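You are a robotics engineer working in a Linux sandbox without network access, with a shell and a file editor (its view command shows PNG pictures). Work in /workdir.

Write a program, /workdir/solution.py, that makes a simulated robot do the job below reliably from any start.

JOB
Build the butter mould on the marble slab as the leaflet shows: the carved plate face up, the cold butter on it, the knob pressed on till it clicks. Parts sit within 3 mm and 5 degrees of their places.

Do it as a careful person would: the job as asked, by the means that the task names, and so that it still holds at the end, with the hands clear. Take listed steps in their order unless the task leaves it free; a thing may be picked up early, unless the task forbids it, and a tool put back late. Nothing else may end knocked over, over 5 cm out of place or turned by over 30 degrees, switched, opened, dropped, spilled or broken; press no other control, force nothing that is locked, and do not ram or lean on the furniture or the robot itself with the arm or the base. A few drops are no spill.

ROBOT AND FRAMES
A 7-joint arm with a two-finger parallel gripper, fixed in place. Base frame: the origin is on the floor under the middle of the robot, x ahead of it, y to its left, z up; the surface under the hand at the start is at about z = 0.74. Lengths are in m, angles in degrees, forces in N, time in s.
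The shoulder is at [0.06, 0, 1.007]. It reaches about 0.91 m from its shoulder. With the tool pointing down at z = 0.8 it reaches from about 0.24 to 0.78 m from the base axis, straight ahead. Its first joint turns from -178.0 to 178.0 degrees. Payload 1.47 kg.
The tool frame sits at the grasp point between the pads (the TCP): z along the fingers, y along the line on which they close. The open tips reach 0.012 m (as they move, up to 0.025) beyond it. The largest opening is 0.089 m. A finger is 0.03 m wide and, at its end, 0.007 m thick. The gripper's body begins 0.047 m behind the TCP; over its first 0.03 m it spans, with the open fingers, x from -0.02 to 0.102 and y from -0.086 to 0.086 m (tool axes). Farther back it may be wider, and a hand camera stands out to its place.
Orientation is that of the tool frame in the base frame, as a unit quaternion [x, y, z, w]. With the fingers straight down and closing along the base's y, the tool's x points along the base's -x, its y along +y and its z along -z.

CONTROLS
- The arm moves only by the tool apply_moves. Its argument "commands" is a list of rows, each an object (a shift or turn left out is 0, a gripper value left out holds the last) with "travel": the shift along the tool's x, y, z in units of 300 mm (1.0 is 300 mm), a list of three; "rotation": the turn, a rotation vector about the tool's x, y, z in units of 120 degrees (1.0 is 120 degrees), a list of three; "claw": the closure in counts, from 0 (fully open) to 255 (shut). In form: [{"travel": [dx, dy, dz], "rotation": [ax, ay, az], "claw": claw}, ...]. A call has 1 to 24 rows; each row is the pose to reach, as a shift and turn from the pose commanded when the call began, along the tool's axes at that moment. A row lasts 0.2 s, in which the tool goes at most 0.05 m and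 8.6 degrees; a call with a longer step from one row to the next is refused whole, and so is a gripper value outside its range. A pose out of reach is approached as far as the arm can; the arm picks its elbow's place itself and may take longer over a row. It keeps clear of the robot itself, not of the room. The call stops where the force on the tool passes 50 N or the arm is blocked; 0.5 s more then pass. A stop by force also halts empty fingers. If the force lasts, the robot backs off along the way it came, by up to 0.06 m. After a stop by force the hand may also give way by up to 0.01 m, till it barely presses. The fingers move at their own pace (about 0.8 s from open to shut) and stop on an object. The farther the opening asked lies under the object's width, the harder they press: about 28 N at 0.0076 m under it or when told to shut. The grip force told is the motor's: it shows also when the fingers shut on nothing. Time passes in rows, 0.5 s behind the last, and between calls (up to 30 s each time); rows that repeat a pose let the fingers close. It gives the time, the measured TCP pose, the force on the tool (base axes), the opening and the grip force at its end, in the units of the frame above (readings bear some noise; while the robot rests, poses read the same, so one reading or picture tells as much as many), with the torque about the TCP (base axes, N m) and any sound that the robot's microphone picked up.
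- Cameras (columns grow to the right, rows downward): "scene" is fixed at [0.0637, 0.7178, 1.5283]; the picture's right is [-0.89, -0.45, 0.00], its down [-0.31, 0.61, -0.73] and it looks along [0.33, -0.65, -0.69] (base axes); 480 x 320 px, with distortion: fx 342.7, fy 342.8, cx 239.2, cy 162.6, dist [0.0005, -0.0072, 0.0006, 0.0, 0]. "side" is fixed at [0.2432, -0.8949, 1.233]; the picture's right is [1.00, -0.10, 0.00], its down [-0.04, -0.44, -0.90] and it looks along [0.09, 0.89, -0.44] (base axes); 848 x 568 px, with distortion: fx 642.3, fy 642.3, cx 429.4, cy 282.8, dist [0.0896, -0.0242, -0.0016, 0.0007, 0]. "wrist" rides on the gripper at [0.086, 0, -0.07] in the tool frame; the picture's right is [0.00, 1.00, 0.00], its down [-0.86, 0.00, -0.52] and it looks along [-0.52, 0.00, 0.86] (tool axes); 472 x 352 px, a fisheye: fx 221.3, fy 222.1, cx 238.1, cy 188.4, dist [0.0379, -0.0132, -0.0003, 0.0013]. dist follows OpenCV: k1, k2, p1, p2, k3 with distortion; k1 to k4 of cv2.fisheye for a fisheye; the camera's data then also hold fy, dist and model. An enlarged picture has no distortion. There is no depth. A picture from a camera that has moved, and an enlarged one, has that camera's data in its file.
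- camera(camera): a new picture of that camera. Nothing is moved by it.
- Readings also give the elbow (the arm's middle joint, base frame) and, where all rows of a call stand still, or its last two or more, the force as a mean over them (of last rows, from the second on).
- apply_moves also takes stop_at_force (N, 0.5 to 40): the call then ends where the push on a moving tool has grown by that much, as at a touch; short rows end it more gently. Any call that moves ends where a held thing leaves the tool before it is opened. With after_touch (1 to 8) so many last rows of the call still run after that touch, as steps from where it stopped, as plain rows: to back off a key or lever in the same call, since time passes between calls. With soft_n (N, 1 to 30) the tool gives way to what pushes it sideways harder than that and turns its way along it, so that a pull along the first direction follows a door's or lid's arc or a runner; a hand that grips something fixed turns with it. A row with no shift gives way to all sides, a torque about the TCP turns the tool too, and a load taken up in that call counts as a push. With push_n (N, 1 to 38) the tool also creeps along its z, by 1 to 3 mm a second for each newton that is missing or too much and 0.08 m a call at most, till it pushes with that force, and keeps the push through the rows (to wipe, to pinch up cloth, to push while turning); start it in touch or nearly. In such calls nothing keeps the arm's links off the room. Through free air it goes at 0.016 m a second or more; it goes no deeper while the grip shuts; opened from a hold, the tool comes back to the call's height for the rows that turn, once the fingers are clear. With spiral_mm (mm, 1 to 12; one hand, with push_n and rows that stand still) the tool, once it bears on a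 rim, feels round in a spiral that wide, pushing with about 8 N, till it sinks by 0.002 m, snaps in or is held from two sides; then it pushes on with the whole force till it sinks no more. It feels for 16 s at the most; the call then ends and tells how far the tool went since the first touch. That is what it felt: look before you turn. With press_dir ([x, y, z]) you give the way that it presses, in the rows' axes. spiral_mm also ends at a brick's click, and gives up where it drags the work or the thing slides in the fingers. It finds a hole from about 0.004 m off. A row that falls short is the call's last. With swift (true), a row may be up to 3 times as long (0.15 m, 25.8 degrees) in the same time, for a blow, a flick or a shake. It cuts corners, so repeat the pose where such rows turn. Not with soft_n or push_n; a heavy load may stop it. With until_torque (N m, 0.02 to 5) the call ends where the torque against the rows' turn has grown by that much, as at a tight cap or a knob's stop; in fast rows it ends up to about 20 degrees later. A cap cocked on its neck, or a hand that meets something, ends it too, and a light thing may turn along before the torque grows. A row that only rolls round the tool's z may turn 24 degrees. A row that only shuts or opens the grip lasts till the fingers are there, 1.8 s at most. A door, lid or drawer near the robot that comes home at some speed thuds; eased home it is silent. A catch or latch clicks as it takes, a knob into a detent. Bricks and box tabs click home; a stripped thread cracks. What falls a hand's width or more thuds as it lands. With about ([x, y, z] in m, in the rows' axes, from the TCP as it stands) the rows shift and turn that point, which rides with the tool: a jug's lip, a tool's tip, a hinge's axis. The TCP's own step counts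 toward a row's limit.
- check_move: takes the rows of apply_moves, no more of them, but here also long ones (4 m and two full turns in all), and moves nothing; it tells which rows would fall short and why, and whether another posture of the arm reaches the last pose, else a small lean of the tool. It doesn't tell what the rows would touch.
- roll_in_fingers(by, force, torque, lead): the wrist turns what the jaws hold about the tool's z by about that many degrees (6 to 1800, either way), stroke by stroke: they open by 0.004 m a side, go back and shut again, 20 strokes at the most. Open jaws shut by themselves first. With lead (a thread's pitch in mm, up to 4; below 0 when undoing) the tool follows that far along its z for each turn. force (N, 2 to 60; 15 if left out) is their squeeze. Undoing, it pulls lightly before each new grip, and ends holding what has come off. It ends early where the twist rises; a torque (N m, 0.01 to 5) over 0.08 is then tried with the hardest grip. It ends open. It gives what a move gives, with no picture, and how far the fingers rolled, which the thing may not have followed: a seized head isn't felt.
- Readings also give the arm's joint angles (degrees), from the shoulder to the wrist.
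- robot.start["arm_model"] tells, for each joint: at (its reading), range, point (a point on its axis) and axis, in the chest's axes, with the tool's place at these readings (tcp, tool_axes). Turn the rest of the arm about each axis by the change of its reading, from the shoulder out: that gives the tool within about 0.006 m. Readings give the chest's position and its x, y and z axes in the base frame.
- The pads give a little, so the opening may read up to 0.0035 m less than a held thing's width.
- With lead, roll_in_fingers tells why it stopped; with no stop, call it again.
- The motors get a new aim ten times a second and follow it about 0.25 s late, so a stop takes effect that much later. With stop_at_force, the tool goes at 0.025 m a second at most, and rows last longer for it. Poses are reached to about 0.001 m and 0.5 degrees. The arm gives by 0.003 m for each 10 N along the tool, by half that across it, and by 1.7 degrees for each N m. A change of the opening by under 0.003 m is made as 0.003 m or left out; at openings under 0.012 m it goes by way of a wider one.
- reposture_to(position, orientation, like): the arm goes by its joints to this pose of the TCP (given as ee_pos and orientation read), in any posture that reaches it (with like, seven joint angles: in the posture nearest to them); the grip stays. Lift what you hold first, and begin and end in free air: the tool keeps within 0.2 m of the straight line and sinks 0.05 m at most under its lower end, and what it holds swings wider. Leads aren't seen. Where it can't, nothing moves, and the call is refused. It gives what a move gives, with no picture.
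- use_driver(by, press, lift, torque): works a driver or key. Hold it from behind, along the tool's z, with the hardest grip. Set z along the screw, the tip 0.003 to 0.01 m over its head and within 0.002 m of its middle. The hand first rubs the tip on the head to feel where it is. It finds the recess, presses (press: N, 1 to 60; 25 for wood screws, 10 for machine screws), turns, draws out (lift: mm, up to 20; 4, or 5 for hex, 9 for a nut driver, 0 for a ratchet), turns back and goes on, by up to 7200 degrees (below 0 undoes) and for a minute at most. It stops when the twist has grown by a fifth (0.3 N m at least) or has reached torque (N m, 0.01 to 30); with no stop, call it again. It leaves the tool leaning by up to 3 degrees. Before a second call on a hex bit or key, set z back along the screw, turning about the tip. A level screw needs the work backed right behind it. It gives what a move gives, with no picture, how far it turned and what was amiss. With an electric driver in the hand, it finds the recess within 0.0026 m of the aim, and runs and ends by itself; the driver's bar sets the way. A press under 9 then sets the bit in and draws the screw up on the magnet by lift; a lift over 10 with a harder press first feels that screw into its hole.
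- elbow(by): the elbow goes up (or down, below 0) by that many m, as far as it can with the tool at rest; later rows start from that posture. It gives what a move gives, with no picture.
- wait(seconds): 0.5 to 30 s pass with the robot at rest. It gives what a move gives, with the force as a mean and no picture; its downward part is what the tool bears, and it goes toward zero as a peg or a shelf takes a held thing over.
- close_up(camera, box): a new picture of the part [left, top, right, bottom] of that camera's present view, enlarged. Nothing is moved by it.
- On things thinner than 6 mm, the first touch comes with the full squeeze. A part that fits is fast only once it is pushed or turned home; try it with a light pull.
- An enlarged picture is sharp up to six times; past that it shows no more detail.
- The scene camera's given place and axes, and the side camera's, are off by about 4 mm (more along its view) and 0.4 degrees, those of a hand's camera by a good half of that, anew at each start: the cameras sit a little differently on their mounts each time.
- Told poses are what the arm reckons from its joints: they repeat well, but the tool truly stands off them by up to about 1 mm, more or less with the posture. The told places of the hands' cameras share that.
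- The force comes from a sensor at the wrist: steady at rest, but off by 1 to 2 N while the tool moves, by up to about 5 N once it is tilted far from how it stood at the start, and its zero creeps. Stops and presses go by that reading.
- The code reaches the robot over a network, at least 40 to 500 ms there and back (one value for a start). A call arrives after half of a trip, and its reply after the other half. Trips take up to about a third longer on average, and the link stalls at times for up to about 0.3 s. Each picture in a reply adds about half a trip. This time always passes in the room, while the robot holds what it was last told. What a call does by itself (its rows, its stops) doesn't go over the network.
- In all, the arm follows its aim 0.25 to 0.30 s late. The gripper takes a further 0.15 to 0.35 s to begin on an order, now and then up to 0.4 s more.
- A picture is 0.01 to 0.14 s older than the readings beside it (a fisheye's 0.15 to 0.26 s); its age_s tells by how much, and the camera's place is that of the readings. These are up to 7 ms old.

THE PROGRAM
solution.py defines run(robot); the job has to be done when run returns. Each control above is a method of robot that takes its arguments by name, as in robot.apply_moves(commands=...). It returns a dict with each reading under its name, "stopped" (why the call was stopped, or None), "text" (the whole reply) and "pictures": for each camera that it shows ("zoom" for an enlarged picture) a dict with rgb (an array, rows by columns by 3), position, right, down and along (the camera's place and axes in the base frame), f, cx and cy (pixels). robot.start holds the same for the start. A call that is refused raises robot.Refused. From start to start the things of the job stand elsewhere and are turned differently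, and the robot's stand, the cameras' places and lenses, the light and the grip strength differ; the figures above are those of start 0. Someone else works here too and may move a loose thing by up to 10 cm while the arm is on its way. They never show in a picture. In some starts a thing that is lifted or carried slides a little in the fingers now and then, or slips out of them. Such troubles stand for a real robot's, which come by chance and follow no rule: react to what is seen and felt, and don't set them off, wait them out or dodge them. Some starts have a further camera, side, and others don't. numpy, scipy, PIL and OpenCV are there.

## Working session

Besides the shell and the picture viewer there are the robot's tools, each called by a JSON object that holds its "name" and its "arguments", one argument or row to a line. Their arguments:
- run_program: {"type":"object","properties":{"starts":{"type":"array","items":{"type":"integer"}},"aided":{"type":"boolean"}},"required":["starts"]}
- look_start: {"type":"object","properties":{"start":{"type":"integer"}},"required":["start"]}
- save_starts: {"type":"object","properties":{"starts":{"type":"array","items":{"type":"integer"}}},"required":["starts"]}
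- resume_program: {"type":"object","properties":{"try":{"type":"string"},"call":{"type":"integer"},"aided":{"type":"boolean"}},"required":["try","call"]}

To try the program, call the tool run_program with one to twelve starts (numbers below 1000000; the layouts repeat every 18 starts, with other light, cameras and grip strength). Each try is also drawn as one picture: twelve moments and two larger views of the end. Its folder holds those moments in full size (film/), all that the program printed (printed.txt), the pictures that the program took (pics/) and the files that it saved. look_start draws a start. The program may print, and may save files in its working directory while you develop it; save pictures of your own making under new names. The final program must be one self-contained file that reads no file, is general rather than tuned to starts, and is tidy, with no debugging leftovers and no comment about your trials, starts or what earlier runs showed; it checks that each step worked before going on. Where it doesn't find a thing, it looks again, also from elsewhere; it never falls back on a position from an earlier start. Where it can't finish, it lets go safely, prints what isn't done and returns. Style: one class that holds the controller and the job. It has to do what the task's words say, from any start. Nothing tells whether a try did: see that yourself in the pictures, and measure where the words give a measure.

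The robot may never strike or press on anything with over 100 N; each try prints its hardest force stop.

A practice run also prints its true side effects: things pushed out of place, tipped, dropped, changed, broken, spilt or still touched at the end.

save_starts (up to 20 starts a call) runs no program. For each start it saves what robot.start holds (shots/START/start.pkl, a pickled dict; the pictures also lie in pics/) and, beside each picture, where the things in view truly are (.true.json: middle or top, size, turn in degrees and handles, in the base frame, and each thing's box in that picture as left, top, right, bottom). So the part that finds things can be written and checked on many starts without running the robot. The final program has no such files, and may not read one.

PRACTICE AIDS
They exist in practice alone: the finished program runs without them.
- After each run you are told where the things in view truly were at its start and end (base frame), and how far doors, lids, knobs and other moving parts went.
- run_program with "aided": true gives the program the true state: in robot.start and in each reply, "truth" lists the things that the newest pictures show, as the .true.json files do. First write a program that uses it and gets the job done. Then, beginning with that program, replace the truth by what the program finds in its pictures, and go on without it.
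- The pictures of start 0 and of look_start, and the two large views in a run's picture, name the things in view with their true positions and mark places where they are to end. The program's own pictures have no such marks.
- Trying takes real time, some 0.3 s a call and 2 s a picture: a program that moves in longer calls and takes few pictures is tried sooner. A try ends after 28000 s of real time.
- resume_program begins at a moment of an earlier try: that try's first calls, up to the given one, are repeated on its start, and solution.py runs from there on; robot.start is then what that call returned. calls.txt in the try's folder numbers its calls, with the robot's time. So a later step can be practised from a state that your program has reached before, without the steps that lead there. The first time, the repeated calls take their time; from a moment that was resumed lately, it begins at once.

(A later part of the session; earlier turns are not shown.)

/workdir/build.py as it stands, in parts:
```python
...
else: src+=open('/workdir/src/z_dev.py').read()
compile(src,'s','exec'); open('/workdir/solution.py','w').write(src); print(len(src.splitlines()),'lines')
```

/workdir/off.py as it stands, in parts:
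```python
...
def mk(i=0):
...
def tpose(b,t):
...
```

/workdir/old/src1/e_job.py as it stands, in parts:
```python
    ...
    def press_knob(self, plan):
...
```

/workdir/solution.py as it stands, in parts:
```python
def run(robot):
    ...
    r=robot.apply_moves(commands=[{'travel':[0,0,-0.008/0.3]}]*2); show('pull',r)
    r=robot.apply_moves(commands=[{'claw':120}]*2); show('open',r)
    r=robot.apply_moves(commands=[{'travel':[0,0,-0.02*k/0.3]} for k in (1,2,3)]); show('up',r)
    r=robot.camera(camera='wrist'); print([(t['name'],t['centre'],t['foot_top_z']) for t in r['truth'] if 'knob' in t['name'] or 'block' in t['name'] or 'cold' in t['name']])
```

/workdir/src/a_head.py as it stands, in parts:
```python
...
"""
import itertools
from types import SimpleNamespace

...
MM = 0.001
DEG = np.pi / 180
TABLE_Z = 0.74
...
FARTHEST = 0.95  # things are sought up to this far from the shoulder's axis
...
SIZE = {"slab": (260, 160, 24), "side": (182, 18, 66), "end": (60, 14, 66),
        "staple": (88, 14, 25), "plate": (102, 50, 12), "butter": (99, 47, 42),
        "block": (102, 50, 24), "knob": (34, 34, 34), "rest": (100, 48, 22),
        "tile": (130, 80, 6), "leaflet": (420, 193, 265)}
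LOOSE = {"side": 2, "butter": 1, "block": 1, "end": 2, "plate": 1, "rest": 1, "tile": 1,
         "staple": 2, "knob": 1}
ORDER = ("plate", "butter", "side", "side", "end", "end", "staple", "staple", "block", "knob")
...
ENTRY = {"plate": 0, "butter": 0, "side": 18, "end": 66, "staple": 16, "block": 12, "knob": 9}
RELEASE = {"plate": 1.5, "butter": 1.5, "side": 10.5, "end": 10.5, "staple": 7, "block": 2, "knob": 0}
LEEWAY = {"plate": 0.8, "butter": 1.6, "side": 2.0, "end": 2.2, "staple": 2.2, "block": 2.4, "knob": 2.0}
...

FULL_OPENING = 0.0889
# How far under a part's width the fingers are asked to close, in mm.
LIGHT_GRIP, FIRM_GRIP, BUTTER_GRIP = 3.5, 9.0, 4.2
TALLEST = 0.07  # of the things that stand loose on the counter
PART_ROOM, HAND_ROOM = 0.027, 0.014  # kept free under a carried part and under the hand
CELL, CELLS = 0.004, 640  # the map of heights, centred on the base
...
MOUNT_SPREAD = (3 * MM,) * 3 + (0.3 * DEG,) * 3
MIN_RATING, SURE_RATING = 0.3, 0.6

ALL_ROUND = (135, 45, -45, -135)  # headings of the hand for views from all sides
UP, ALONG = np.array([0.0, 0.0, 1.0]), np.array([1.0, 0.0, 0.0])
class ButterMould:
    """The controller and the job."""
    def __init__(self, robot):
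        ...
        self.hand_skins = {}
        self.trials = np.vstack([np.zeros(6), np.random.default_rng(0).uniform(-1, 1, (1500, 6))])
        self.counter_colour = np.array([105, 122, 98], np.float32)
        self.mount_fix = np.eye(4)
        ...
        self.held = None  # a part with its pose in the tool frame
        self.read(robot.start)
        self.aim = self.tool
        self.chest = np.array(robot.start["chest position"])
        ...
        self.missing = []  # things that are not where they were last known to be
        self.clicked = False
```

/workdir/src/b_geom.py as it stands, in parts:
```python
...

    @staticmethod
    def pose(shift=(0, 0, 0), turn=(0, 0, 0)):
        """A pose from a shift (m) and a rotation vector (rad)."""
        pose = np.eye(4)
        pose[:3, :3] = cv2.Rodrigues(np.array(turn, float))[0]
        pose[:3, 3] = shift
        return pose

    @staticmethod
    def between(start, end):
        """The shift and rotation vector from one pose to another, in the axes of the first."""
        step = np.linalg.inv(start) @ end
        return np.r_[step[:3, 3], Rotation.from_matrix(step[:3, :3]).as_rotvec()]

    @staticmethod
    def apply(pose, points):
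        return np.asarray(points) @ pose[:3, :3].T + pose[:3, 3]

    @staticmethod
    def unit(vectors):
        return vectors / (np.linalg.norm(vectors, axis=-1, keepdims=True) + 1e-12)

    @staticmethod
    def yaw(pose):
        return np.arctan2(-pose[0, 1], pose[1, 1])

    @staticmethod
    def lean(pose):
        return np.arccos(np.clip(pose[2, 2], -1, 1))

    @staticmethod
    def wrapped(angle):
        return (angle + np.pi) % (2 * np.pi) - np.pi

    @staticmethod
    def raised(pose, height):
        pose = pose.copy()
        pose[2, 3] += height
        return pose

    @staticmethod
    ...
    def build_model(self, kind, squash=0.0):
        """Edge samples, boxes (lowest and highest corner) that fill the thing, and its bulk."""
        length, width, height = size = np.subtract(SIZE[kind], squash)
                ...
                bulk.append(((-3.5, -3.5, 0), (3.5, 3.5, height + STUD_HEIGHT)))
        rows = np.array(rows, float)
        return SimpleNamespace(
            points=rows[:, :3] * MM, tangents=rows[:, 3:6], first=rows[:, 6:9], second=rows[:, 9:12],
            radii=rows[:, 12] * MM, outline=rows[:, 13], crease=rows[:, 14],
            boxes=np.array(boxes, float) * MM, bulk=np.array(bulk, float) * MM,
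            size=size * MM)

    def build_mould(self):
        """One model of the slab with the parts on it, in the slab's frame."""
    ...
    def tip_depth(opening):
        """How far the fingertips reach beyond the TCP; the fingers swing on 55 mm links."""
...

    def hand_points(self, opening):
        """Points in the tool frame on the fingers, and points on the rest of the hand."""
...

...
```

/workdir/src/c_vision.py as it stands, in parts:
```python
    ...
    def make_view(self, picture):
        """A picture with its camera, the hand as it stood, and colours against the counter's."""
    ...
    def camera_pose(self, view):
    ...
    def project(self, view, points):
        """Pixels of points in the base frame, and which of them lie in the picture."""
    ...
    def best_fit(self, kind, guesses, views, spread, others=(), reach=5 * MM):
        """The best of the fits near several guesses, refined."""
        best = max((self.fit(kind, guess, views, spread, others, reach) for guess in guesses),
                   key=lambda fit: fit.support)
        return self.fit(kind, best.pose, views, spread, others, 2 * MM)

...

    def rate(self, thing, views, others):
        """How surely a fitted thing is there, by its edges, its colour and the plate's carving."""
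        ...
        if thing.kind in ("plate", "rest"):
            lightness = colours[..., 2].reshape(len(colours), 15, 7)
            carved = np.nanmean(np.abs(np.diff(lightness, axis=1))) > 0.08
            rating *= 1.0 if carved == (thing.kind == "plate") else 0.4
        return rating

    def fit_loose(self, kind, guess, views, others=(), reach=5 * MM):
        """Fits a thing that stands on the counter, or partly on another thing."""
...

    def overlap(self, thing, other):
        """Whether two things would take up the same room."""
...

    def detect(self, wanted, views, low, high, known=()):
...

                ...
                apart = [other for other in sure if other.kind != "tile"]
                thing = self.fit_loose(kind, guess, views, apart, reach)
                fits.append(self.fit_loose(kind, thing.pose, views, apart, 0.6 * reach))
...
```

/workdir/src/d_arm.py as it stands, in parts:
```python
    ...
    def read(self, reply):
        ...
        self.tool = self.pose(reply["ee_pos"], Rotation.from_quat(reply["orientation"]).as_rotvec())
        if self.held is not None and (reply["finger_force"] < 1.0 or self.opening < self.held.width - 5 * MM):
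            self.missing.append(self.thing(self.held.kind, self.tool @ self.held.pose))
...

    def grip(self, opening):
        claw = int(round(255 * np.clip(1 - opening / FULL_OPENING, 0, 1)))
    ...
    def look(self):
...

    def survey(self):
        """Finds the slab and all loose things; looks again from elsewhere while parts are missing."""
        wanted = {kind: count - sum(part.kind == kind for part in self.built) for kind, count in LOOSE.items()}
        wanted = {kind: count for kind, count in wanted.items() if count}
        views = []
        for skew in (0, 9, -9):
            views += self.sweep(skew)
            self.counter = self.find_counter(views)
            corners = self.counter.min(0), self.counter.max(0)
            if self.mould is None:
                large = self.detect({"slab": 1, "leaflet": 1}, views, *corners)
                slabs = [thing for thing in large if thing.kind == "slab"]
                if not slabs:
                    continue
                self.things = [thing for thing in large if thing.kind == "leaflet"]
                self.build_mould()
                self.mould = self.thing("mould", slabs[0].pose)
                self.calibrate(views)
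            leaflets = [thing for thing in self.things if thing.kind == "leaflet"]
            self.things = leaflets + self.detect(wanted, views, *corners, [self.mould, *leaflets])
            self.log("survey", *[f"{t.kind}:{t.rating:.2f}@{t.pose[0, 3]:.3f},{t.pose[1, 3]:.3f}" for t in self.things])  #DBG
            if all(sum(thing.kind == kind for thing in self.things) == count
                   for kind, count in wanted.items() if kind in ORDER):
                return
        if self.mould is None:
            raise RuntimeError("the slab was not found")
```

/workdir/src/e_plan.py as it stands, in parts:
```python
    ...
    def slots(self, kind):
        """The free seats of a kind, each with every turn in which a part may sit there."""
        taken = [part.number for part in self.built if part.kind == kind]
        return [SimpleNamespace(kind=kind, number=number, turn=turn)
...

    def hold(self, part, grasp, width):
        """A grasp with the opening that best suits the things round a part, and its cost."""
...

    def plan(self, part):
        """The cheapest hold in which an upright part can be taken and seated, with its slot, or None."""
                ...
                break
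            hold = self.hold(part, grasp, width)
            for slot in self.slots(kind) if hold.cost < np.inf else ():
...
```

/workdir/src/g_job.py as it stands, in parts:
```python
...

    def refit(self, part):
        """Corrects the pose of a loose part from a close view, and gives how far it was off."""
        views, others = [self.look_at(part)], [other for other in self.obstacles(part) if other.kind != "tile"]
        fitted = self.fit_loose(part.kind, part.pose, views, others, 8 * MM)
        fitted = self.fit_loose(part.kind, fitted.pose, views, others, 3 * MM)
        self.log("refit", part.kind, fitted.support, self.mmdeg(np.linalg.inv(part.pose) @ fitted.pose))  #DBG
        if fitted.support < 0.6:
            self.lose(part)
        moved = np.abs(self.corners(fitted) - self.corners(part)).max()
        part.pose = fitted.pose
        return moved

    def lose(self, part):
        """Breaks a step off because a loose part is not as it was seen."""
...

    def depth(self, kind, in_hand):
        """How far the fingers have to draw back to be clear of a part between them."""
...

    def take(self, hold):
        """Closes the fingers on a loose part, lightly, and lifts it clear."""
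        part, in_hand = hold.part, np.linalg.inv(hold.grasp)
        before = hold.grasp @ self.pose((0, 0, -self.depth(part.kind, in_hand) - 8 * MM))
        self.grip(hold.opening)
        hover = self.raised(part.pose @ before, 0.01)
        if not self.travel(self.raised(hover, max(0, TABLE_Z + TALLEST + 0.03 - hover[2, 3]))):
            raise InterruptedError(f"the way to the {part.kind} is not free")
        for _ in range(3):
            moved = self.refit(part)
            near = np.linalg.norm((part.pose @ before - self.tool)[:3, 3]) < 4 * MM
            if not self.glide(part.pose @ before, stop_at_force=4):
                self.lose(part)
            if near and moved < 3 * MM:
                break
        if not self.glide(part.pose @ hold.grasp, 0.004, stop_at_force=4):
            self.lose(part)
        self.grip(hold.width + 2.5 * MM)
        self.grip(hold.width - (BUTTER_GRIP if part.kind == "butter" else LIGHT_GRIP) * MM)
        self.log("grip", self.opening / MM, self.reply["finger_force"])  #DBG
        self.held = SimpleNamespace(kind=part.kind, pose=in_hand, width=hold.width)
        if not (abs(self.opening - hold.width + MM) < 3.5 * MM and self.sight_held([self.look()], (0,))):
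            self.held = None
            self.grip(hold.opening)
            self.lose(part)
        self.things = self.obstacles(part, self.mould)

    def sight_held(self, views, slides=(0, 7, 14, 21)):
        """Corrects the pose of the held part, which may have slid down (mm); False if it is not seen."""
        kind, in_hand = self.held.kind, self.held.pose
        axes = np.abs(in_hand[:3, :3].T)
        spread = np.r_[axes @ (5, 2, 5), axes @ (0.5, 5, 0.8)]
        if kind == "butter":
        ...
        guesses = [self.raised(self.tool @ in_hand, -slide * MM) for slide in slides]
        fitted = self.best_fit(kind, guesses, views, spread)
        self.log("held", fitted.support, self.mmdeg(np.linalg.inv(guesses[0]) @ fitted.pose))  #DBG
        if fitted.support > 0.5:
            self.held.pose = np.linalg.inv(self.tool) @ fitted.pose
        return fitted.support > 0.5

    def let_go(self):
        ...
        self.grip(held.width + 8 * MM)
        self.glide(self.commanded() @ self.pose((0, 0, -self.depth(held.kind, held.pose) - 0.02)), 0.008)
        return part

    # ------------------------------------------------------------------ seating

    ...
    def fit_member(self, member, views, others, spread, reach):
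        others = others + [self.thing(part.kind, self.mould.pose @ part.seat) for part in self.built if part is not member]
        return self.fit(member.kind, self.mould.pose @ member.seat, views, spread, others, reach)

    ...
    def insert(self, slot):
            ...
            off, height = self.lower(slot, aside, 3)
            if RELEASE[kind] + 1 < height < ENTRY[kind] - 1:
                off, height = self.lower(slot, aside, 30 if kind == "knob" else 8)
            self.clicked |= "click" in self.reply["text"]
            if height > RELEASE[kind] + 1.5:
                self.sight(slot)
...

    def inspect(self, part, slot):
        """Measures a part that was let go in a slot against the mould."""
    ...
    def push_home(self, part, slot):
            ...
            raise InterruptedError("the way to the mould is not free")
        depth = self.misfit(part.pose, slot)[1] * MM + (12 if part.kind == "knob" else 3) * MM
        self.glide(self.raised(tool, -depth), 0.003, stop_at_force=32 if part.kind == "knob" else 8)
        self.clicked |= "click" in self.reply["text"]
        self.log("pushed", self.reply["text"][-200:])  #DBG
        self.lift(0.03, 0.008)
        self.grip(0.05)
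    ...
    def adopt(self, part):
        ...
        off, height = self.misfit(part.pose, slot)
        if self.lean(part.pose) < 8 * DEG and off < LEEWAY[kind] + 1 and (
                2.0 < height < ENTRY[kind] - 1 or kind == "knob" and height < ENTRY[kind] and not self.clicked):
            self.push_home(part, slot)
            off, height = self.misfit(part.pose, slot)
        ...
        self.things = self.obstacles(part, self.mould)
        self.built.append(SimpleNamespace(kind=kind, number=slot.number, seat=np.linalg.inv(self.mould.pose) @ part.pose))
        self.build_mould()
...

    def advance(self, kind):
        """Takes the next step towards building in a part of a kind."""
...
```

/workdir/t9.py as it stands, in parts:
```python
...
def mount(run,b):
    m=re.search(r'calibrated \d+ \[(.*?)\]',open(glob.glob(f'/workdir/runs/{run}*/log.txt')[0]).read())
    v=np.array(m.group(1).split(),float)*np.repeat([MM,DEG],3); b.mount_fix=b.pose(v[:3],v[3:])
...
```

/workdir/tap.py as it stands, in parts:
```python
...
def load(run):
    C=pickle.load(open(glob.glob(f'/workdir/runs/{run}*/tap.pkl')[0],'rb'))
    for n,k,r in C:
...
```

{"name": "resume_program", "arguments": {
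  "try": "019_start56",
  "call": 246,
  "aided": true
}}

```text
start 56: the program ran to its end; ended at 493 s after 11 calls; force stops 0; side effects: bm butter broken; picture: runs/023_start56/film.png
truly, at the start (base frame, m): marble slab middle [0.529, -0.078, 0.761], turned 1.0 degrees; grooved side middle [0.486, 0.152, 0.773], turned 48.0 degrees; end board middle [0.599, 0.105, 0.773], turned -93.0 degrees; brass staple middle [0.551, -0.228, 0.752], turned 72.0 degrees; grooved side middle [0.439, 0.324, 0.773], turned 134.0 degrees; end board middle [0.575, 0.029, 0.773], turned -85.0 degrees; brass staple middle [0.654, -0.346, 0.752], turned -125.0 degrees; carved plate middle [0.445, -0.333, 0.746], turned 30.0 degrees; cold butter middle [0.411, -0.55, 0.766], turned 46.0 degrees; pressing block middle [0.544, -0.338, 0.756], turned -89.0 degrees; wooden knob middle [0.363, -0.231, 0.757], turned 168.0 degrees; leaflet middle [0.846, -0.01, 0.873], turned -83.0 degrees
truly, at the end (base frame, m): marble slab middle [0.529, -0.078, 0.761], turned 1.0 degrees; grooved side middle [0.529, -0.043, 0.797], turned 1.0 degrees; end board middle [0.47, -0.078, 0.797], turned -179.0 degrees; brass staple middle [0.607, -0.078, 0.826], turned 0.0 degrees; grooved side middle [0.53, -0.113, 0.797], turned -179.0 degrees; end board middle [0.589, -0.077, 0.797], turned -179.0 degrees; brass staple middle [0.452, -0.079, 0.826], turned -180.0 degrees; pressing block middle [0.531, -0.079, 0.831], turned 1.0 degrees; wooden knob middle [0.531, -0.079, 0.856], turned -161.0 degrees; leaflet middle [0.846, -0.01, 0.873], turned -83.0 degrees; staple rest middle [0.56, -0.46, 0.751], turned -90.0 degrees; butter tile middle [0.426, -0.478, 0.743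], turned -87.0 degrees
15 469.7 [0.531, -0.0786, 0.8686] [-3.3, 0.0, 14.4]  [] [[0.813, 0.846], [0.838, 0.872]]
16 472.7 [0.531, -0.0788, 0.8679] [-4.2, 0.1, 15.8]  [] [[0.812, 0.845], [0.837, 0.871]]
17 475.6 [0.5308, -0.0787, 0.8673] [-3.1, -0.4, 16.6]  [] [[0.811, 0.845], [0.836, 0.871]]
18 478.5 [0.5309, -0.0789, 0.8683] [-7.9, -0.3, 19.4]  ['heard: snap'] [[0.814, 0.847], [0.838, 0.872]]
20 481.4 [0.5309, -0.079, 0.8683] [-7.5, 0.8, 20.3]  [] [[0.814, 0.847], [0.838, 0.872]]
22 484.4 [0.5309, -0.0789, 0.8682] [-7.4, -0.7, 21.5]  [] [[0.814, 0.847], [0.838, 0.872]]
22 487.3 [0.5309, -0.0788, 0.8682] [-7.4, -0.8, 21.5]  [] [[0.814, 0.847], [0.838, 0.872]]
pull 488.6 [0.5307, -0.0788, 0.8687] [-1.2, -0.5, 8.8]  [] [[0.814, 0.847], [0.838, 0.872]]
open 491.0 [0.5307, -0.0789, 0.8688] [0.1, -0.3, -0.1]  [] [[0.815, 0.848], [0.839, 0.873]]
up 492.5 [0.5281, -0.0778, 0.9229] [0.0, -0.7, -0.3]  [] [[0.815, 0.848], [0.839, 0.873]]
[('pressing block', [0.531, -0.079, 0.831], [0.815, 0.848]), ('wooden knob', [0.531, -0.079, 0.856], [0.839, 0.873])]
```

```bash
cd /workdir && cat > exp6.py <<'EOF'
import numpy as np
from scipy.spatial.transform import Rotation
def run(robot):
    R=Rotation.from_quat(robot.start['orientation']).as_matrix()
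    def show(tag, r):
        k=[(t['foot_top_z'][0],t['centre'][2],t['tilt']) for t in r.get('truth',[]) if 'knob' in t['name'] or 'block' in t['name'] or 'cold' in t['name']]
        print(tag, r['t'], r['ee_pos'], r['contact_force'], (r['stopped'] or '')[:18], [l for l in r['text'].split('\n')[11:] if 'heard' in l], k)
        return 'snap' in r['text']
    def row(x,y,z): return {'travel':(R.T@np.array([x,y,z])/300).tolist()}
    #BODY
    r=robot.apply_moves(commands=[row(0,0,k) for k in (3,6,9,12,16,20,25,30,45,60)]); show('out',r)
    r=robot.apply_moves(commands=[row(0,-k,0) for k in (30,60,60)]); r=robot.camera(camera='wrist'); print([t for t in r['truth'] if 'cold' in t['name']])
    r=robot.apply_moves(commands=[row(0,k,0) for k in (30,60,60)])
EOF
cat > mk6.py <<'EOF'
import sys,textwrap
open('solution.py','w').write(open('exp6.py').read().replace('    #BODY\n',textwrap.indent(sys.stdin.read(),'    ')))
EOF
python3 mk6.py <<'EOF'
for d in (10,12,14,15,16,17,18,19,20,22):
    r=robot.apply_moves(commands=[row(0,0,-d/2),row(0,0,-d),row(0,0,-d),row(0,0,0),row(0,0,0)])
    if show(d,r): break
r=robot.wait(seconds=2); show('rest',r)
EOF
```

```text
(no output)
```

{"name": "resume_program", "arguments": {
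  "try": "019_start56",
  "call": 246,
  "aided": true
}}

```text
start 56: the program ran to its end; ended at 484 s after 10 calls; force stops 0; side effects: bm knob is still touched; picture: runs/024_start56/film.png
truly, at the start (base frame, m): marble slab middle [0.529, -0.078, 0.761], turned 1.0 degrees; grooved side middle [0.486, 0.152, 0.773], turned 48.0 degrees; end board middle [0.599, 0.105, 0.773], turned -93.0 degrees; brass staple middle [0.551, -0.228, 0.752], turned 72.0 degrees; grooved side middle [0.439, 0.324, 0.773], turned 134.0 degrees; end board middle [0.575, 0.029, 0.773], turned -85.0 degrees; brass staple middle [0.654, -0.346, 0.752], turned -125.0 degrees; carved plate middle [0.445, -0.333, 0.746], turned 30.0 degrees; cold butter middle [0.411, -0.55, 0.766], turned 46.0 degrees; pressing block middle [0.544, -0.338, 0.756], turned -89.0 degrees; wooden knob middle [0.363, -0.231, 0.757], turned 168.0 degrees; leaflet middle [0.846, -0.01, 0.873], turned -83.0 degrees
truly, at the end (base frame, m): marble slab middle [0.529, -0.078, 0.761], turned 1.0 degrees; grooved side middle [0.529, -0.043, 0.797], turned 0.0 degrees; end board middle [0.47, -0.079, 0.797], turned -179.0 degrees; brass staple middle [0.607, -0.078, 0.826], turned 0.0 degrees; grooved side middle [0.53, -0.113, 0.797], turned -179.0 degrees; end board middle [0.589, -0.077, 0.797], turned -179.0 degrees; brass staple middle [0.452, -0.079, 0.826], turned -180.0 degrees; cold butter middle [0.53, -0.079, 0.796], turned -179.0 degrees; pressing block middle [0.529, -0.078, 0.895], turned 1.0 degrees; wooden knob middle [0.529, -0.078, 0.92], turned -161.0 degrees; leaflet middle [0.846, -0.01, 0.873], turned -83.0 degrees; staple rest middle [0.56, -0.46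, 0.751], turned -90.0 degrees
10 466.7 [0.5281, -0.0779, 0.8738] [0.1, -0.5, 0.1]  [] [(0.818, 0.834, 0), (0.843, 0.86, 0)]
12 468.7 [0.5278, -0.0779, 0.8739] [0.3, -0.4, -0.5]  [] [(0.817, 0.834, 0), (0.843, 0.86, 0)]
14 470.6 [0.5281, -0.0781, 0.8735] [0.1, -0.2, -0.4]  [] [(0.817, 0.833, 0), (0.843, 0.86, 0)]
15 472.5 [0.5282, -0.0783, 0.8736] [0.0, -0.3, -0.3]  [] [(0.816, 0.833, 0), (0.843, 0.86, 0)]
16 474.6 [0.5282, -0.0784, 0.8735] [0.1, -0.6, -1.3]  ['heard: snap'] [(0.818, 0.835, 1), (0.843, 0.86, 1)]
rest 477.5 [0.5282, -0.0784, 0.8737] [0.1, -0.5, -1.2]  [] [(0.818, 0.835, 1), (0.843, 0.86, 1)]
out 480.4 [0.5286, -0.078, 0.9336] [0.1, -0.2, -1.4]  [] [(0.878, 0.895, 1), (0.903, 0.92, 1)]
[{'name': 'cold butter', 'centre': [0.53, -0.079, 0.796], 'size': [0.099, 0.047, 0.042], 'yaw': -179.0, 'tilt': 0, 'foot_top_z': [0.775, 0.817]}]
```

```bash
cd /workdir && python3 mk6.py <<'EOF'
for n in (15,16,17,18,20,22,22):
    r=robot.apply_moves(commands=[{}]*(20 if n==15 else 10), push_n=n)
show(n,r)
r=robot.apply_moves(commands=[row(0,0,17)]*2); show('back',r)
r=robot.apply_moves(commands=[row(0,0,5)]*2); show('back',r)
r=robot.apply_moves(commands=[row(0,0,-k) for k in range(1,9)],stop_at_force=1.5); show('touch',r)
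r=robot.wait(seconds=10); show('rest',r)
EOF
ls runs/024_start56/pics
```

```text
296_wrist.json
296_wrist.png
```

{"name": "resume_program", "arguments": {
  "try": "019_start56",
  "call": 246,
  "aided": true
}}

```text
start 56: the program ran to its end; ended at 511 s after 15 calls; force stops 0; side effects: bm butter broken; bm knob is still touched; picture: runs/025_start56/film.png
truly, at the start (base frame, m): marble slab middle [0.529, -0.078, 0.761], turned 1.0 degrees; grooved side middle [0.486, 0.152, 0.773], turned 48.0 degrees; end board middle [0.599, 0.105, 0.773], turned -93.0 degrees; brass staple middle [0.551, -0.228, 0.752], turned 72.0 degrees; grooved side middle [0.439, 0.324, 0.773], turned 134.0 degrees; end board middle [0.575, 0.029, 0.773], turned -85.0 degrees; brass staple middle [0.654, -0.346, 0.752], turned -125.0 degrees; carved plate middle [0.445, -0.333, 0.746], turned 30.0 degrees; cold butter middle [0.411, -0.55, 0.766], turned 46.0 degrees; pressing block middle [0.544, -0.338, 0.756], turned -89.0 degrees; wooden knob middle [0.363, -0.231, 0.757], turned 168.0 degrees; leaflet middle [0.846, -0.01, 0.873], turned -83.0 degrees
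truly, at the end (base frame, m): marble slab middle [0.529, -0.078, 0.761], turned 1.0 degrees; grooved side middle [0.529, -0.043, 0.797], turned 1.0 degrees; end board middle [0.47, -0.078, 0.797], turned -179.0 degrees; brass staple middle [0.607, -0.078, 0.826], turned 0.0 degrees; grooved side middle [0.53, -0.113, 0.797], turned -179.0 degrees; end board middle [0.589, -0.077, 0.797], turned -179.0 degrees; brass staple middle [0.452, -0.079, 0.826], turned -180.0 degrees; cold butter middle [0.529, -0.079, 0.795], turned -179.0 degrees; pressing block middle [0.529, -0.078, 0.892], turned 1.0 degrees; wooden knob middle [0.529, -0.078, 0.916], turned -161.0 degrees; leaflet middle [0.846, -0.01, 0.873], turned -83.0 degrees; staple rest middle [0.56, -0.46, 0.751], turned -90.0 degrees
22 487.3 [0.5309, -0.0788, 0.8682] [-7.4, -0.8, 21.5]  [] [(0.814, 0.83, 0), (0.838, 0.855, 0)]
back 488.6 [0.5281, -0.0777, 0.8712] [-0.1, -0.6, -1.3]  [] [(0.816, 0.833, 1), (0.841, 0.858, 1)]
back 489.9 [0.5288, -0.078, 0.8764] [-0.2, -0.6, -1.4]  [] [(0.821, 0.838, 1), (0.846, 0.863, 1)]
touch 492.8 [0.529, -0.0778, 0.8693] [0.0, -0.7, -0.2] stopped in row 8:  [] [(0.814, 0.831, 1), (0.839, 0.856, 1)]
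rest 503.7 [0.5291, -0.0778, 0.8694] [0.1, -0.8, -0.1]  [] [(0.814, 0.831, 1), (0.839, 0.856, 1)]
out 506.7 [0.5282, -0.0778, 0.9293] [0.6, -0.7, -1.4]  [] [(0.874, 0.891, 1), (0.899, 0.916, 1)]
[{'name': 'cold butter', 'centre': [0.529, -0.079, 0.795], 'size': [0.099, 0.047, 0.042], 'yaw': -179.0, 'tilt': 0, 'foot_top_z': [0.774, 0.816]}]
```

```bash
cd /workdir && python3 -c "
import cv2,glob,numpy as np
ims=[cv2.imread(glob.glob(f'runs/{r}_start56/pics/*wrist.png')[0]) for r in ('024','025')]
print([i.shape for i in ims])
cv2.imwrite('v/a.png',np.hstack([cv2.resize(i,None,fx=1.6,fy=1.6,interpolation=cv2.INTER_CUBIC) for i in ims]))"
```

```text
[(352, 472, 3), (352, 472, 3)]
```

View /workdir/v/a.png

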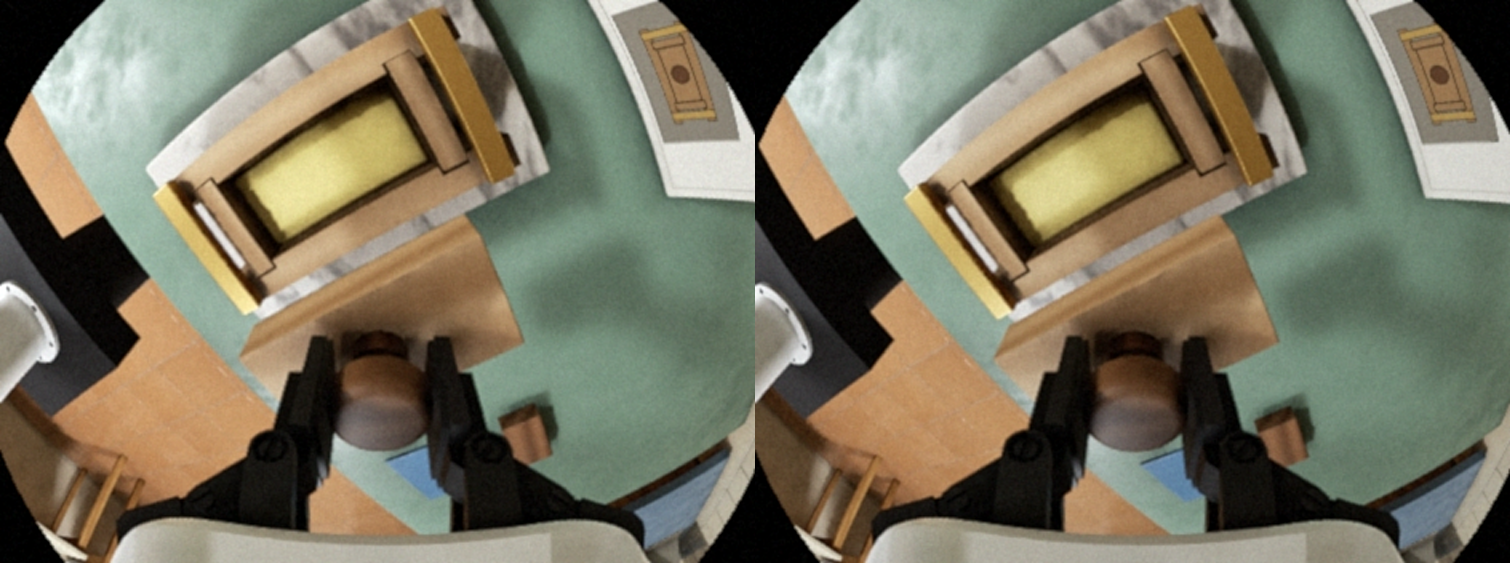

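```bash
cd /workdir && python3 - <<'EOF'
s=open('exp6.py').read()
i=s.index("    r=robot.apply_moves(commands=[row(0,0,k) for k in (3,6,9")
s=s[:i]+"""    r=robot.apply_moves(commands=[{'claw':120}]*2); show('open',r)
    r=robot.apply_moves(commands=[row(0,0,k) for k in (10,20,40,60)]); r=robot.camera(camera='wrist'); print([(t['name'],t['centre'],t['foot_top_z']) for t in r['truth'] if 'knob' in t['name'] or 'block' in t['name']])
"""
open('exp6.py','w').write(s)
EOF
python3 mk6.py <<'EOF'
for d in (17,19,21):
    r=robot.apply_moves(commands=[row(0,0,-d/2),row(0,0,-d),row(0,0,-d),row(0,0,0),row(0,0,0)])
    if show(d,r): break
r=robot.apply_moves(commands=[row(0,0,-k) for k in range(1,9)],stop_at_force=1.0); show('touch',r)
EOF
```

```text
(no output)
```

{"name": "resume_program", "arguments": {
  "try": "019_start56",
  "call": 246,
  "aided": true
}}

```text
start 56: the program ran to its end; ended at 473 s after 5 calls; force stops 0; side effects: none; picture: runs/026_start56/film.png
truly, at the start (base frame, m): marble slab middle [0.529, -0.078, 0.761], turned 1.0 degrees; grooved side middle [0.486, 0.152, 0.773], turned 48.0 degrees; end board middle [0.599, 0.105, 0.773], turned -93.0 degrees; brass staple middle [0.551, -0.228, 0.752], turned 72.0 degrees; grooved side middle [0.439, 0.324, 0.773], turned 134.0 degrees; end board middle [0.575, 0.029, 0.773], turned -85.0 degrees; brass staple middle [0.654, -0.346, 0.752], turned -125.0 degrees; carved plate middle [0.445, -0.333, 0.746], turned 30.0 degrees; cold butter middle [0.411, -0.55, 0.766], turned 46.0 degrees; pressing block middle [0.544, -0.338, 0.756], turned -89.0 degrees; wooden knob middle [0.363, -0.231, 0.757], turned 168.0 degrees; leaflet middle [0.846, -0.01, 0.873],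 turned -83.0 degrees
truly, at the end (base frame, m): marble slab middle [0.529, -0.078, 0.761], turned 1.0 degrees; grooved side middle [0.529, -0.043, 0.797], turned 0.0 degrees; end board middle [0.47, -0.078, 0.797], turned -179.0 degrees; brass staple middle [0.607, -0.078, 0.826], turned 0.0 degrees; grooved side middle [0.53, -0.113, 0.797], turned -179.0 degrees; end board middle [0.589, -0.077, 0.797], turned -179.0 degrees; brass staple middle [0.452, -0.079, 0.826], turned -180.0 degrees; pressing block middle [0.529, -0.078, 0.834], turned 0.0 degrees; wooden knob middle [0.529, -0.078, 0.859], turned -161.0 degrees; leaflet middle [0.846, -0.01, 0.873], turned -83.0 degrees; staple rest middle [0.56, -0.46, 0.751], turned -90.0 degrees
17 466.7 [0.5286, -0.0782, 0.8731] [0.1, -0.1, -1.2]  ['heard: snap'] [(0.818, 0.835, 1), (0.843, 0.86, 1)]
touch 468.3 [0.5291, -0.0783, 0.8726] [-0.1, -0.3, 0.0] stopped in row 3:  [] [(0.818, 0.835, 1), (0.842, 0.859, 1)]
open 470.2 [0.5283, -0.0778, 0.8726] [0.3, -0.4, 0.1]  [] [(0.818, 0.834, 0), (0.842, 0.859, 0)]
[('pressing block', [0.529, -0.078, 0.834], [0.818, 0.851]), ('wooden knob', [0.529, -0.078, 0.859], [0.842, 0.876])]
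```

```bash
cd /workdir && python3 mk6.py <<'EOF'
for d in (18,20,22,24,26):
    r=robot.apply_moves(commands=[row(0,0,-d),row(0,0,0),row(0,0,0)])
    if show(d,r): break
r=robot.apply_moves(commands=[row(0,0,-k) for k in range(1,9)],stop_at_force=1.0); show('touch',r)
EOF
```

```text
(no output)
```

{"name": "resume_program", "arguments": {
  "try": "019_start56",
  "call": 246,
  "aided": true
}}

```text
start 56: the program ran to its end; ended at 474 s after 6 calls; force stops 0; side effects: none; picture: runs/027_start56/film.png
truly, at the start (base frame, m): marble slab middle [0.529, -0.078, 0.761], turned 1.0 degrees; grooved side middle [0.486, 0.152, 0.773], turned 48.0 degrees; end board middle [0.599, 0.105, 0.773], turned -93.0 degrees; brass staple middle [0.551, -0.228, 0.752], turned 72.0 degrees; grooved side middle [0.439, 0.324, 0.773], turned 134.0 degrees; end board middle [0.575, 0.029, 0.773], turned -85.0 degrees; brass staple middle [0.654, -0.346, 0.752], turned -125.0 degrees; carved plate middle [0.445, -0.333, 0.746], turned 30.0 degrees; cold butter middle [0.411, -0.55, 0.766], turned 46.0 degrees; pressing block middle [0.544, -0.338, 0.756], turned -89.0 degrees; wooden knob middle [0.363, -0.231, 0.757], turned 168.0 degrees; leaflet middle [0.846, -0.01, 0.873], turned -83.0 degrees
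truly, at the end (base frame, m): marble slab middle [0.529, -0.078, 0.761], turned 1.0 degrees; grooved side middle [0.529, -0.043, 0.797], turned 1.0 degrees; end board middle [0.47, -0.078, 0.797], turned -179.0 degrees; brass staple middle [0.607, -0.078, 0.826], turned 0.0 degrees; grooved side middle [0.53, -0.113, 0.797], turned -179.0 degrees; end board middle [0.589, -0.077, 0.797], turned -179.0 degrees; brass staple middle [0.452, -0.079, 0.826], turned -180.0 degrees; pressing block middle [0.529, -0.078, 0.834], turned 0.0 degrees; wooden knob middle [0.529, -0.078, 0.859], turned -161.0 degrees; leaflet middle [0.846, -0.01, 0.873], turned -83.0 degrees; staple rest middle [0.56, -0.46, 0.751], turned -90.0 degrees
18 466.3 [0.5281, -0.078, 0.874] [-0.2, -0.7, -0.6]  [] [(0.817, 0.834, 0), (0.843, 0.86, 0)]
20 467.9 [0.5281, -0.0782, 0.8733] [-0.1, -0.4, -1.5]  ['heard: snap'] [(0.818, 0.835, 1), (0.843, 0.86, 1)]
touch 469.4 [0.5284, -0.0783, 0.8729] [0.0, -0.4, -0.3] stopped in row 3:  [] [(0.818, 0.835, 1), (0.842, 0.859, 1)]
open 471.3 [0.5285, -0.0783, 0.8729] [0.0, -0.5, -0.1]  [] [(0.818, 0.834, 0), (0.842, 0.859, 0)]
[('pressing block', [0.529, -0.078, 0.834], [0.818, 0.851]), ('wooden knob', [0.529, -0.078, 0.859], [0.842, 0.876])]
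```

```bash
cd /workdir && python3 mk6.py <<'EOF'
for d in (28,):
    r=robot.apply_moves(commands=[row(0,0,-d),row(0,0,0),row(0,0,0)])
    if show(d,r): break
r=robot.apply_moves(commands=[row(0,0,-k) for k in range(1,9)],stop_at_force=1.0); show('touch',r)
EOF
```

```text
(no output)
```

{"name": "resume_program", "arguments": {
  "try": "019_start56",
  "call": 246,
  "aided": true
}}

```text
start 56: the program ran to its end; ended at 473 s after 5 calls; force stops 0; side effects: none; picture: runs/028_start56/film.png
truly, at the start (base frame, m): marble slab middle [0.529, -0.078, 0.761], turned 1.0 degrees; grooved side middle [0.486, 0.152, 0.773], turned 48.0 degrees; end board middle [0.599, 0.105, 0.773], turned -93.0 degrees; brass staple middle [0.551, -0.228, 0.752], turned 72.0 degrees; grooved side middle [0.439, 0.324, 0.773], turned 134.0 degrees; end board middle [0.575, 0.029, 0.773], turned -85.0 degrees; brass staple middle [0.654, -0.346, 0.752], turned -125.0 degrees; carved plate middle [0.445, -0.333, 0.746], turned 30.0 degrees; cold butter middle [0.411, -0.55, 0.766], turned 46.0 degrees; pressing block middle [0.544, -0.338, 0.756], turned -89.0 degrees; wooden knob middle [0.363, -0.231, 0.757], turned 168.0 degrees; leaflet middle [0.846, -0.01, 0.873], turned -83.0 degrees
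truly, at the end (base frame, m): marble slab middle [0.529, -0.078, 0.761], turned 1.0 degrees; grooved side middle [0.528, -0.043, 0.797], turned 0.0 degrees; end board middle [0.469, -0.078, 0.797], turned -179.0 degrees; brass staple middle [0.607, -0.078, 0.826], turned 0.0 degrees; grooved side middle [0.529, -0.113, 0.797], turned -179.0 degrees; end board middle [0.588, -0.077, 0.797], turned -179.0 degrees; brass staple middle [0.452, -0.079, 0.826], turned -180.0 degrees; pressing block middle [0.529, -0.079, 0.834], turned 0.0 degrees; wooden knob middle [0.529, -0.079, 0.859], turned -162.0 degrees; leaflet middle [0.846, -0.01, 0.873], turned -83.0 degrees; staple rest middle [0.56, -0.46, 0.751], turned -90.0 degrees
28 466.3 [0.528, -0.0781, 0.8736] [-0.1, -0.6, -1.6]  ['heard: snap'] [(0.822, 0.84, 2), (0.847, 0.864, 2)]
touch 468.6 [0.5286, -0.0782, 0.8694] [-0.3, -0.5, -0.3] stopped in row 7:  [] [(0.818, 0.835, 1), (0.842, 0.86, 1)]
open 470.3 [0.5286, -0.0781, 0.8694] [0.0, -0.6, -0.4]  [] [(0.818, 0.834, 0), (0.842, 0.859, 0)]
[('pressing block', [0.529, -0.079, 0.834], [0.818, 0.851]), ('wooden knob', [0.529, -0.079, 0.859], [0.842, 0.876])]
```

```bash
cd /workdir && python3 - <<'EOF'
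import pickle,glob
for d in sorted(glob.glob('runs/018*')):
    C=pickle.load(open(d+'/tap.pkl','rb'))
    h=[c[2] for c in C if 'heard' in c[2].get('text','')]
    if h: print(repr(h[0].get('heard')), [k for k in h[0]]); break

import re
def sub(path, old, new, count=1):
    s=open(path).read()
    assert s.count(old)>=1, (path, old)
    open(path,'w').write(s.replace(old,new,count))
A='src/a_head.py'
sub(A,'''"staple": 7, "block": 2, "knob": 0}''','''"staple": 7, "block": 2, "knob": 2.5}''')
sub(A,'''
FULL_OPENING = 0.0889''','''# The own axes about which half a turn leaves a part's shape the same.
SYMMETRY = {"side": (1,), "end": (0, 1, 2), "butter": (0, 1, 2), "plate": (0, 1, 2), "block": (2,), "staple": (2,)}
# The turns (degrees) that lay an upright part on each of its faces.
FACES = ((0, 0, 0), (0, 90, 0), (0, -90, 0), (90, 0, 0), (-90, 0, 0), (180, 0, 0))

FULL_OPENING = 0.0889
WIDEST = 0.07  # of what the fingers are put round
MOST_SLANT = 62 * DEG  # of the fingers against the plumb line''')
sub(A,'LIGHT_GRIP, FIRM_GRIP, BUTTER_GRIP = 3.5, 9.0, 4.2','LIGHT_GRIP, TURNING_GRIP, FIRM_GRIP, BUTTER_GRIP = 3.5, 6.0, 9.0, 4.2')
sub(A,'MIN_RATING, SURE_RATING = 0.3, 0.6','MIN_RATING, SURE_RATING = 0.3, 0.6\nSEARCH_REACH, SEARCH_HEIGHT = 0.16, 0.15  # of the room in which a lost part is sought at a time')
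sub(A,'''        self.trials = np.vstack([np.zeros(6), np.random.default_rng(0).uniform(-1, 1, (1500, 6))])
''','''        self.random = np.random.default_rng(0)
        self.trials = np.vstack([np.zeros(6), self.random.uniform(-1, 1, (1500, 6))])
''')
B='src/b_geom.py'
sub(B,'''"""Edge samples, boxes (lowest and highest corner) that fill the thing, and its bulk."""''',
 '''"""Edge samples, and boxes (lowest and highest corner): those that fill the thing, its bulk
        that holds it, and the core over which the pads can close."""''')
sub(B,'''        rows = np.array(rows, float)
        return SimpleNamespace(''','''        rows = np.array(rows, float)
        core = ((-6, -6, 19), (6, 6, 31)) if kind == "knob" else bulk[0]
        return SimpleNamespace(''')
sub(B,'''            size=size * MM)''','''            core=np.array(core, float) * MM, size=size * MM)''')
sub(B,'''    def hand_points(self''','''    def middle(self, thing):
        return self.apply(thing.pose, self.models[thing.kind].size * UP / 2)

    def turned(self, thing, turn):
        """The pose of a thing after a turn about its own axes through its middle."""
        middle = self.models[thing.kind].size * UP / 2
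        return thing.pose @ self.pose(middle, turn) @ self.pose(-middle)

    def laid(self, kind, face, place, yaw):
        """The pose of a part that lies on the counter on one of its faces."""
        part = self.thing(kind, self.pose(turn=yaw * UP) @ self.pose(turn=np.multiply(face, DEG)))
        part.pose[:3, 3] = *(place - self.middle(part))[:2], TABLE_Z - self.corners(part)[..., 2].min()
        return part.pose

    def hand_points(self''')
C='src/c_vision.py'
sub(C,'''        """The best of the fits near several guesses, refined."""
        best = max((self.fit(kind, guess, views, spread, others, reach) for guess in guesses),
                   key=lambda fit: fit.support)
''','''        """The best of the fits near several guesses, refined; the first guess is the likeliest."""
        fits = [self.fit(kind, guess, views, spread, others, reach) for guess in guesses]
        best = max(fits, key=lambda fit: fit.support + 0.03 * (fit is fits[0]))
''')
sub(C,'''            lightness = colours[..., 2].reshape(len(colours), 15, 7)
            carved = np.nanmean(np.abs(np.diff(lightness, axis=1))) > 0.08
            rating *= 1.0 if carved == (thing.kind == "plate") else 0.4
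''','''            rating *= 1.0 if self.carved(colours) == (thing.kind == "plate") else 0.4
''')
sub(C,'''    def rate(self''','''    @staticmethod
    def carved(colours):
        return np.nanmean(np.abs(np.diff(colours[..., 2].reshape(-1, 15, 7), axis=1))) > 0.08

    def rate(self''')
s=open(C).read()
i=s.index('    def fit_loose('); j=s.index('    def overlap(')
s=s[:i]+'''    def spread(self, thing):
        """How far a loose thing's pose may be off: less where it lies flat on the counter."""
        upward = np.abs(thing.pose[2, :3])
        flat = upward.max() > np.cos(1.5 * DEG) and abs(self.corners(thing)[..., 2].min() - TABLE_Z) < 4 * MM
        if flat and thing.kind not in ("butter", "staple"):
            spread = np.r_[10 - 8.5 * upward ** 2, 0.3 + 7.7 * upward ** 2]
        else:
            spread = np.r_[10 - 6 * upward ** 2, 6 + 2 * upward ** 2]
        return np.r_[spread[:5], 0.1 if thing.kind == "knob" else spread[5]]

    def fit_upright(self, kind, guess, views, others=(), reach=5 * MM):
        """Fits and rates a thing that stands on the counter, or partly on another thing."""
        spread = self.spread(self.thing(kind, guess))
        guesses = [guess, guess @ self.pose(turn=np.pi * UP)] if kind == "side" else [guess]
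        thing = max((self.fit(kind, g, views, spread, others, reach) for g in guesses), key=lambda fit: fit.support)
        thing.rating = self.rate(thing, views, others)
        return thing

'''+s[j:]
s=s.replace('self.fit_loose(','self.fit_upright(')
open(C,'w').write(s)
D='src/d_arm.py'
sub(D,'''        if self.held is not None and (reply''','''        self.clicked |= any(sound in str(reply.get("heard")) for sound in ("snap", "click"))
        if self.held is not None and (reply''')
sub(A,'''        self.clicked = False
''','')
sub(A,'''        self.read(robot.start)
''','''        self.clicked = False  # whether the knob was heard to take
        self.read(robot.start)
''')
sub(D,'''    def grip(self, opening):''','''    def draw_back(self, distance):
        return self.glide(self.commanded() @ self.pose(-distance * UP), 0.008)

    def grip(self, opening):''')
s=open(D).read()
i=s.index('    def survey(')
s=s[:i]+'''    def survey(self):
        """Finds the slab and all loose things; looks again from elsewhere while parts are missing."""
        self.counter = self.find_counter([self.make_view(picture) for picture in self.robot.start["pictures"].values()])
        views = []
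        for skew in (0, 9, -9):
            views += self.sweep(skew)
            self.counter = self.find_counter(views)
            corners = self.counter.min(0), self.counter.max(0)
            if self.mould is None:
                large = self.detect({"slab": 1, "leaflet": 1}, views, *corners)
                slabs = [thing for thing in large if thing.kind == "slab"]
                if not slabs:
                    continue
                self.things = [thing for thing in large if thing.kind == "leaflet"]
                self.build_mould()
                self.mould = self.thing("mould", slabs[0].pose)
                self.calibrate(views)
            leaflets = [thing for thing in self.things if thing.kind == "leaflet"]
            self.things = leaflets + self.detect(LOOSE, views, *corners, [self.mould, *leaflets])
            self.log("survey", *[f"{t.kind}:{t.rating:.2f}@{t.pose[0, 3]:.3f},{t.pose[1, 3]:.3f}" for t in self.things])  #DBG
            self.missing = [self.thing(kind, self.mould.pose) for kind in LOOSE if kind in ORDER
                            for _ in range(LOOSE[kind] - sum(thing.kind == kind for thing in self.things))]
            if not self.missing:
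                return
        if self.mould is None:
            raise RuntimeError("the slab was not found")
'''
open(D,'w').write(s)

E='src/e_plan.py'
s=open(E).read()
s=s.replace("taken = [part.number for part in self.built if part.kind == kind]","taken = [part.slot.number for part in self.built if part.kind == kind]")
i=s.index('    def hold(self'); j=s.index('    def plan(self')
s=s[:i]+'''    def depth(self, kind, grasp):
        """How far the fingers have to draw back from a grasp to be clear of the part."""
        points = self.apply(np.linalg.inv(grasp), self.skin(self.models[kind].bulk, 5 * MM))
        return self.tip_depth(0.0) - points[np.abs(points[:, 0]) < 0.02, 2].min(initial=0.02)

    def hold(self, part, grasp, width, squeeze):
        """A grasp with the opening that best suits the things round a part, and its cost."""
        cost, opening = min((self.awkwardness(part.pose @ grasp, width + 2 * margin * MM, self.obstacles(part))
                             + (9 - margin) / 5, width + 2 * margin * MM) for margin in (9, 6, 4))
        before = grasp @ self.pose(-(self.depth(part.kind, grasp) + 8 * MM) * UP)
        hand = np.vstack(self.hand_points(opening))
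        if cost < np.inf and not (self.reachable(part.pose @ before) and all(
                self.clearance(self.raised(part.pose @ before, height), hand, self.obstacles()) > 2 * MM
                for height in (0, 0.02, 0.05))):
            cost = np.inf
        return SimpleNamespace(part=part, grasp=grasp, before=before, width=width, opening=opening, cost=cost,
                               squeeze=(BUTTER_GRIP if part.kind == "butter" else squeeze) * MM)

'''+s[j:]
s=s.replace("hold = self.hold(part, grasp, width)","hold = self.hold(part, grasp, width, LIGHT_GRIP)")
s+='''

    @staticmethod
    def steps(kind, face):
        """How many quarter turns in the fingers it takes to set a part upright from a face."""
        if face[0] == 0:
            return int(face[1] != 0)
        return 1 if abs(face[0]) == 90 and SIZE[kind][0] * MM < WIDEST else 2

    def finger_frames(self, part):
        """The tool's axes in a part's frame for grasps from above, with the part's width in them."""
        for axis, sign, angle in itertools.product(range(3), (1, -1), np.arange(0, 360, 15) * DEG):
            across, first, second = np.roll(np.eye(3), -axis, axis=0)
            along = np.cos(angle) * first + np.sin(angle) * second
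            frame, faces = np.eye(4), self.models[part.kind].bulk[0] @ across
            frame[:3] = np.transpose([np.cross(sign * across, along), sign * across, along, faces.mean() * across])
            if (np.ptp(faces) < WIDEST and abs(part.pose[2, axis]) < 0.7
                    and np.pi - self.lean(part.pose @ frame) < MOST_SLANT and self.reachable(part.pose @ frame)):
                yield frame, np.ptp(faces)

    def moves(self, part):
        """The grasps of a part that lies anyhow, each with a face to lay it on, the cheapest first."""
        kind, core, moves = part.kind, self.models[part.kind].core, []
        pad = np.array(list(itertools.product(range(-12, 13, 4), [0], range(-26, 0, 4)))) * MM
        for frame, width in self.finger_frames(part):
            across, hand = np.abs(frame[:3, 1]), np.vstack(self.hand_points(width))
            spots = np.array(list(itertools.product(*[
                np.mean(ends) + np.linspace(-1, 1, 1 + 2 * int(np.ptp(ends) / 0.024)) * (np.ptp(ends) / 2 - 5 * MM)
                * (np.ptp(ends) >= 0.024) for ends in (core * (1 - across)).T])))
            tips = np.vstack([spots + frame[:3, 3] + beyond * MM * frame[:3, 2] for beyond in range(-8, 17, 4)])
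            points = tips[:, None] + pad @ frame[:3, :3].T
            covered = ((points > core[0]) & (points < core[1]) | (across > 0)).all(-1)
            area = 16.0 * covered.sum(1)
            bearing = (points * covered[..., None]).sum(1) / np.maximum(covered.sum(1), 1)[:, None]
            lever = np.linalg.norm((bearing - core.mean(0)) * (1 - across), axis=1) / MM
            costs = lever / (3 if kind == "butter" else 8) + np.maximum(0, 400 - area) / 60
            places = tips - self.tip_depth(width) * frame[:3, 2]

            def lowest(pose):
                return self.apply(pose, places)[:, 2] + (hand @ (pose @ frame)[2, :3]).min() - TABLE_Z

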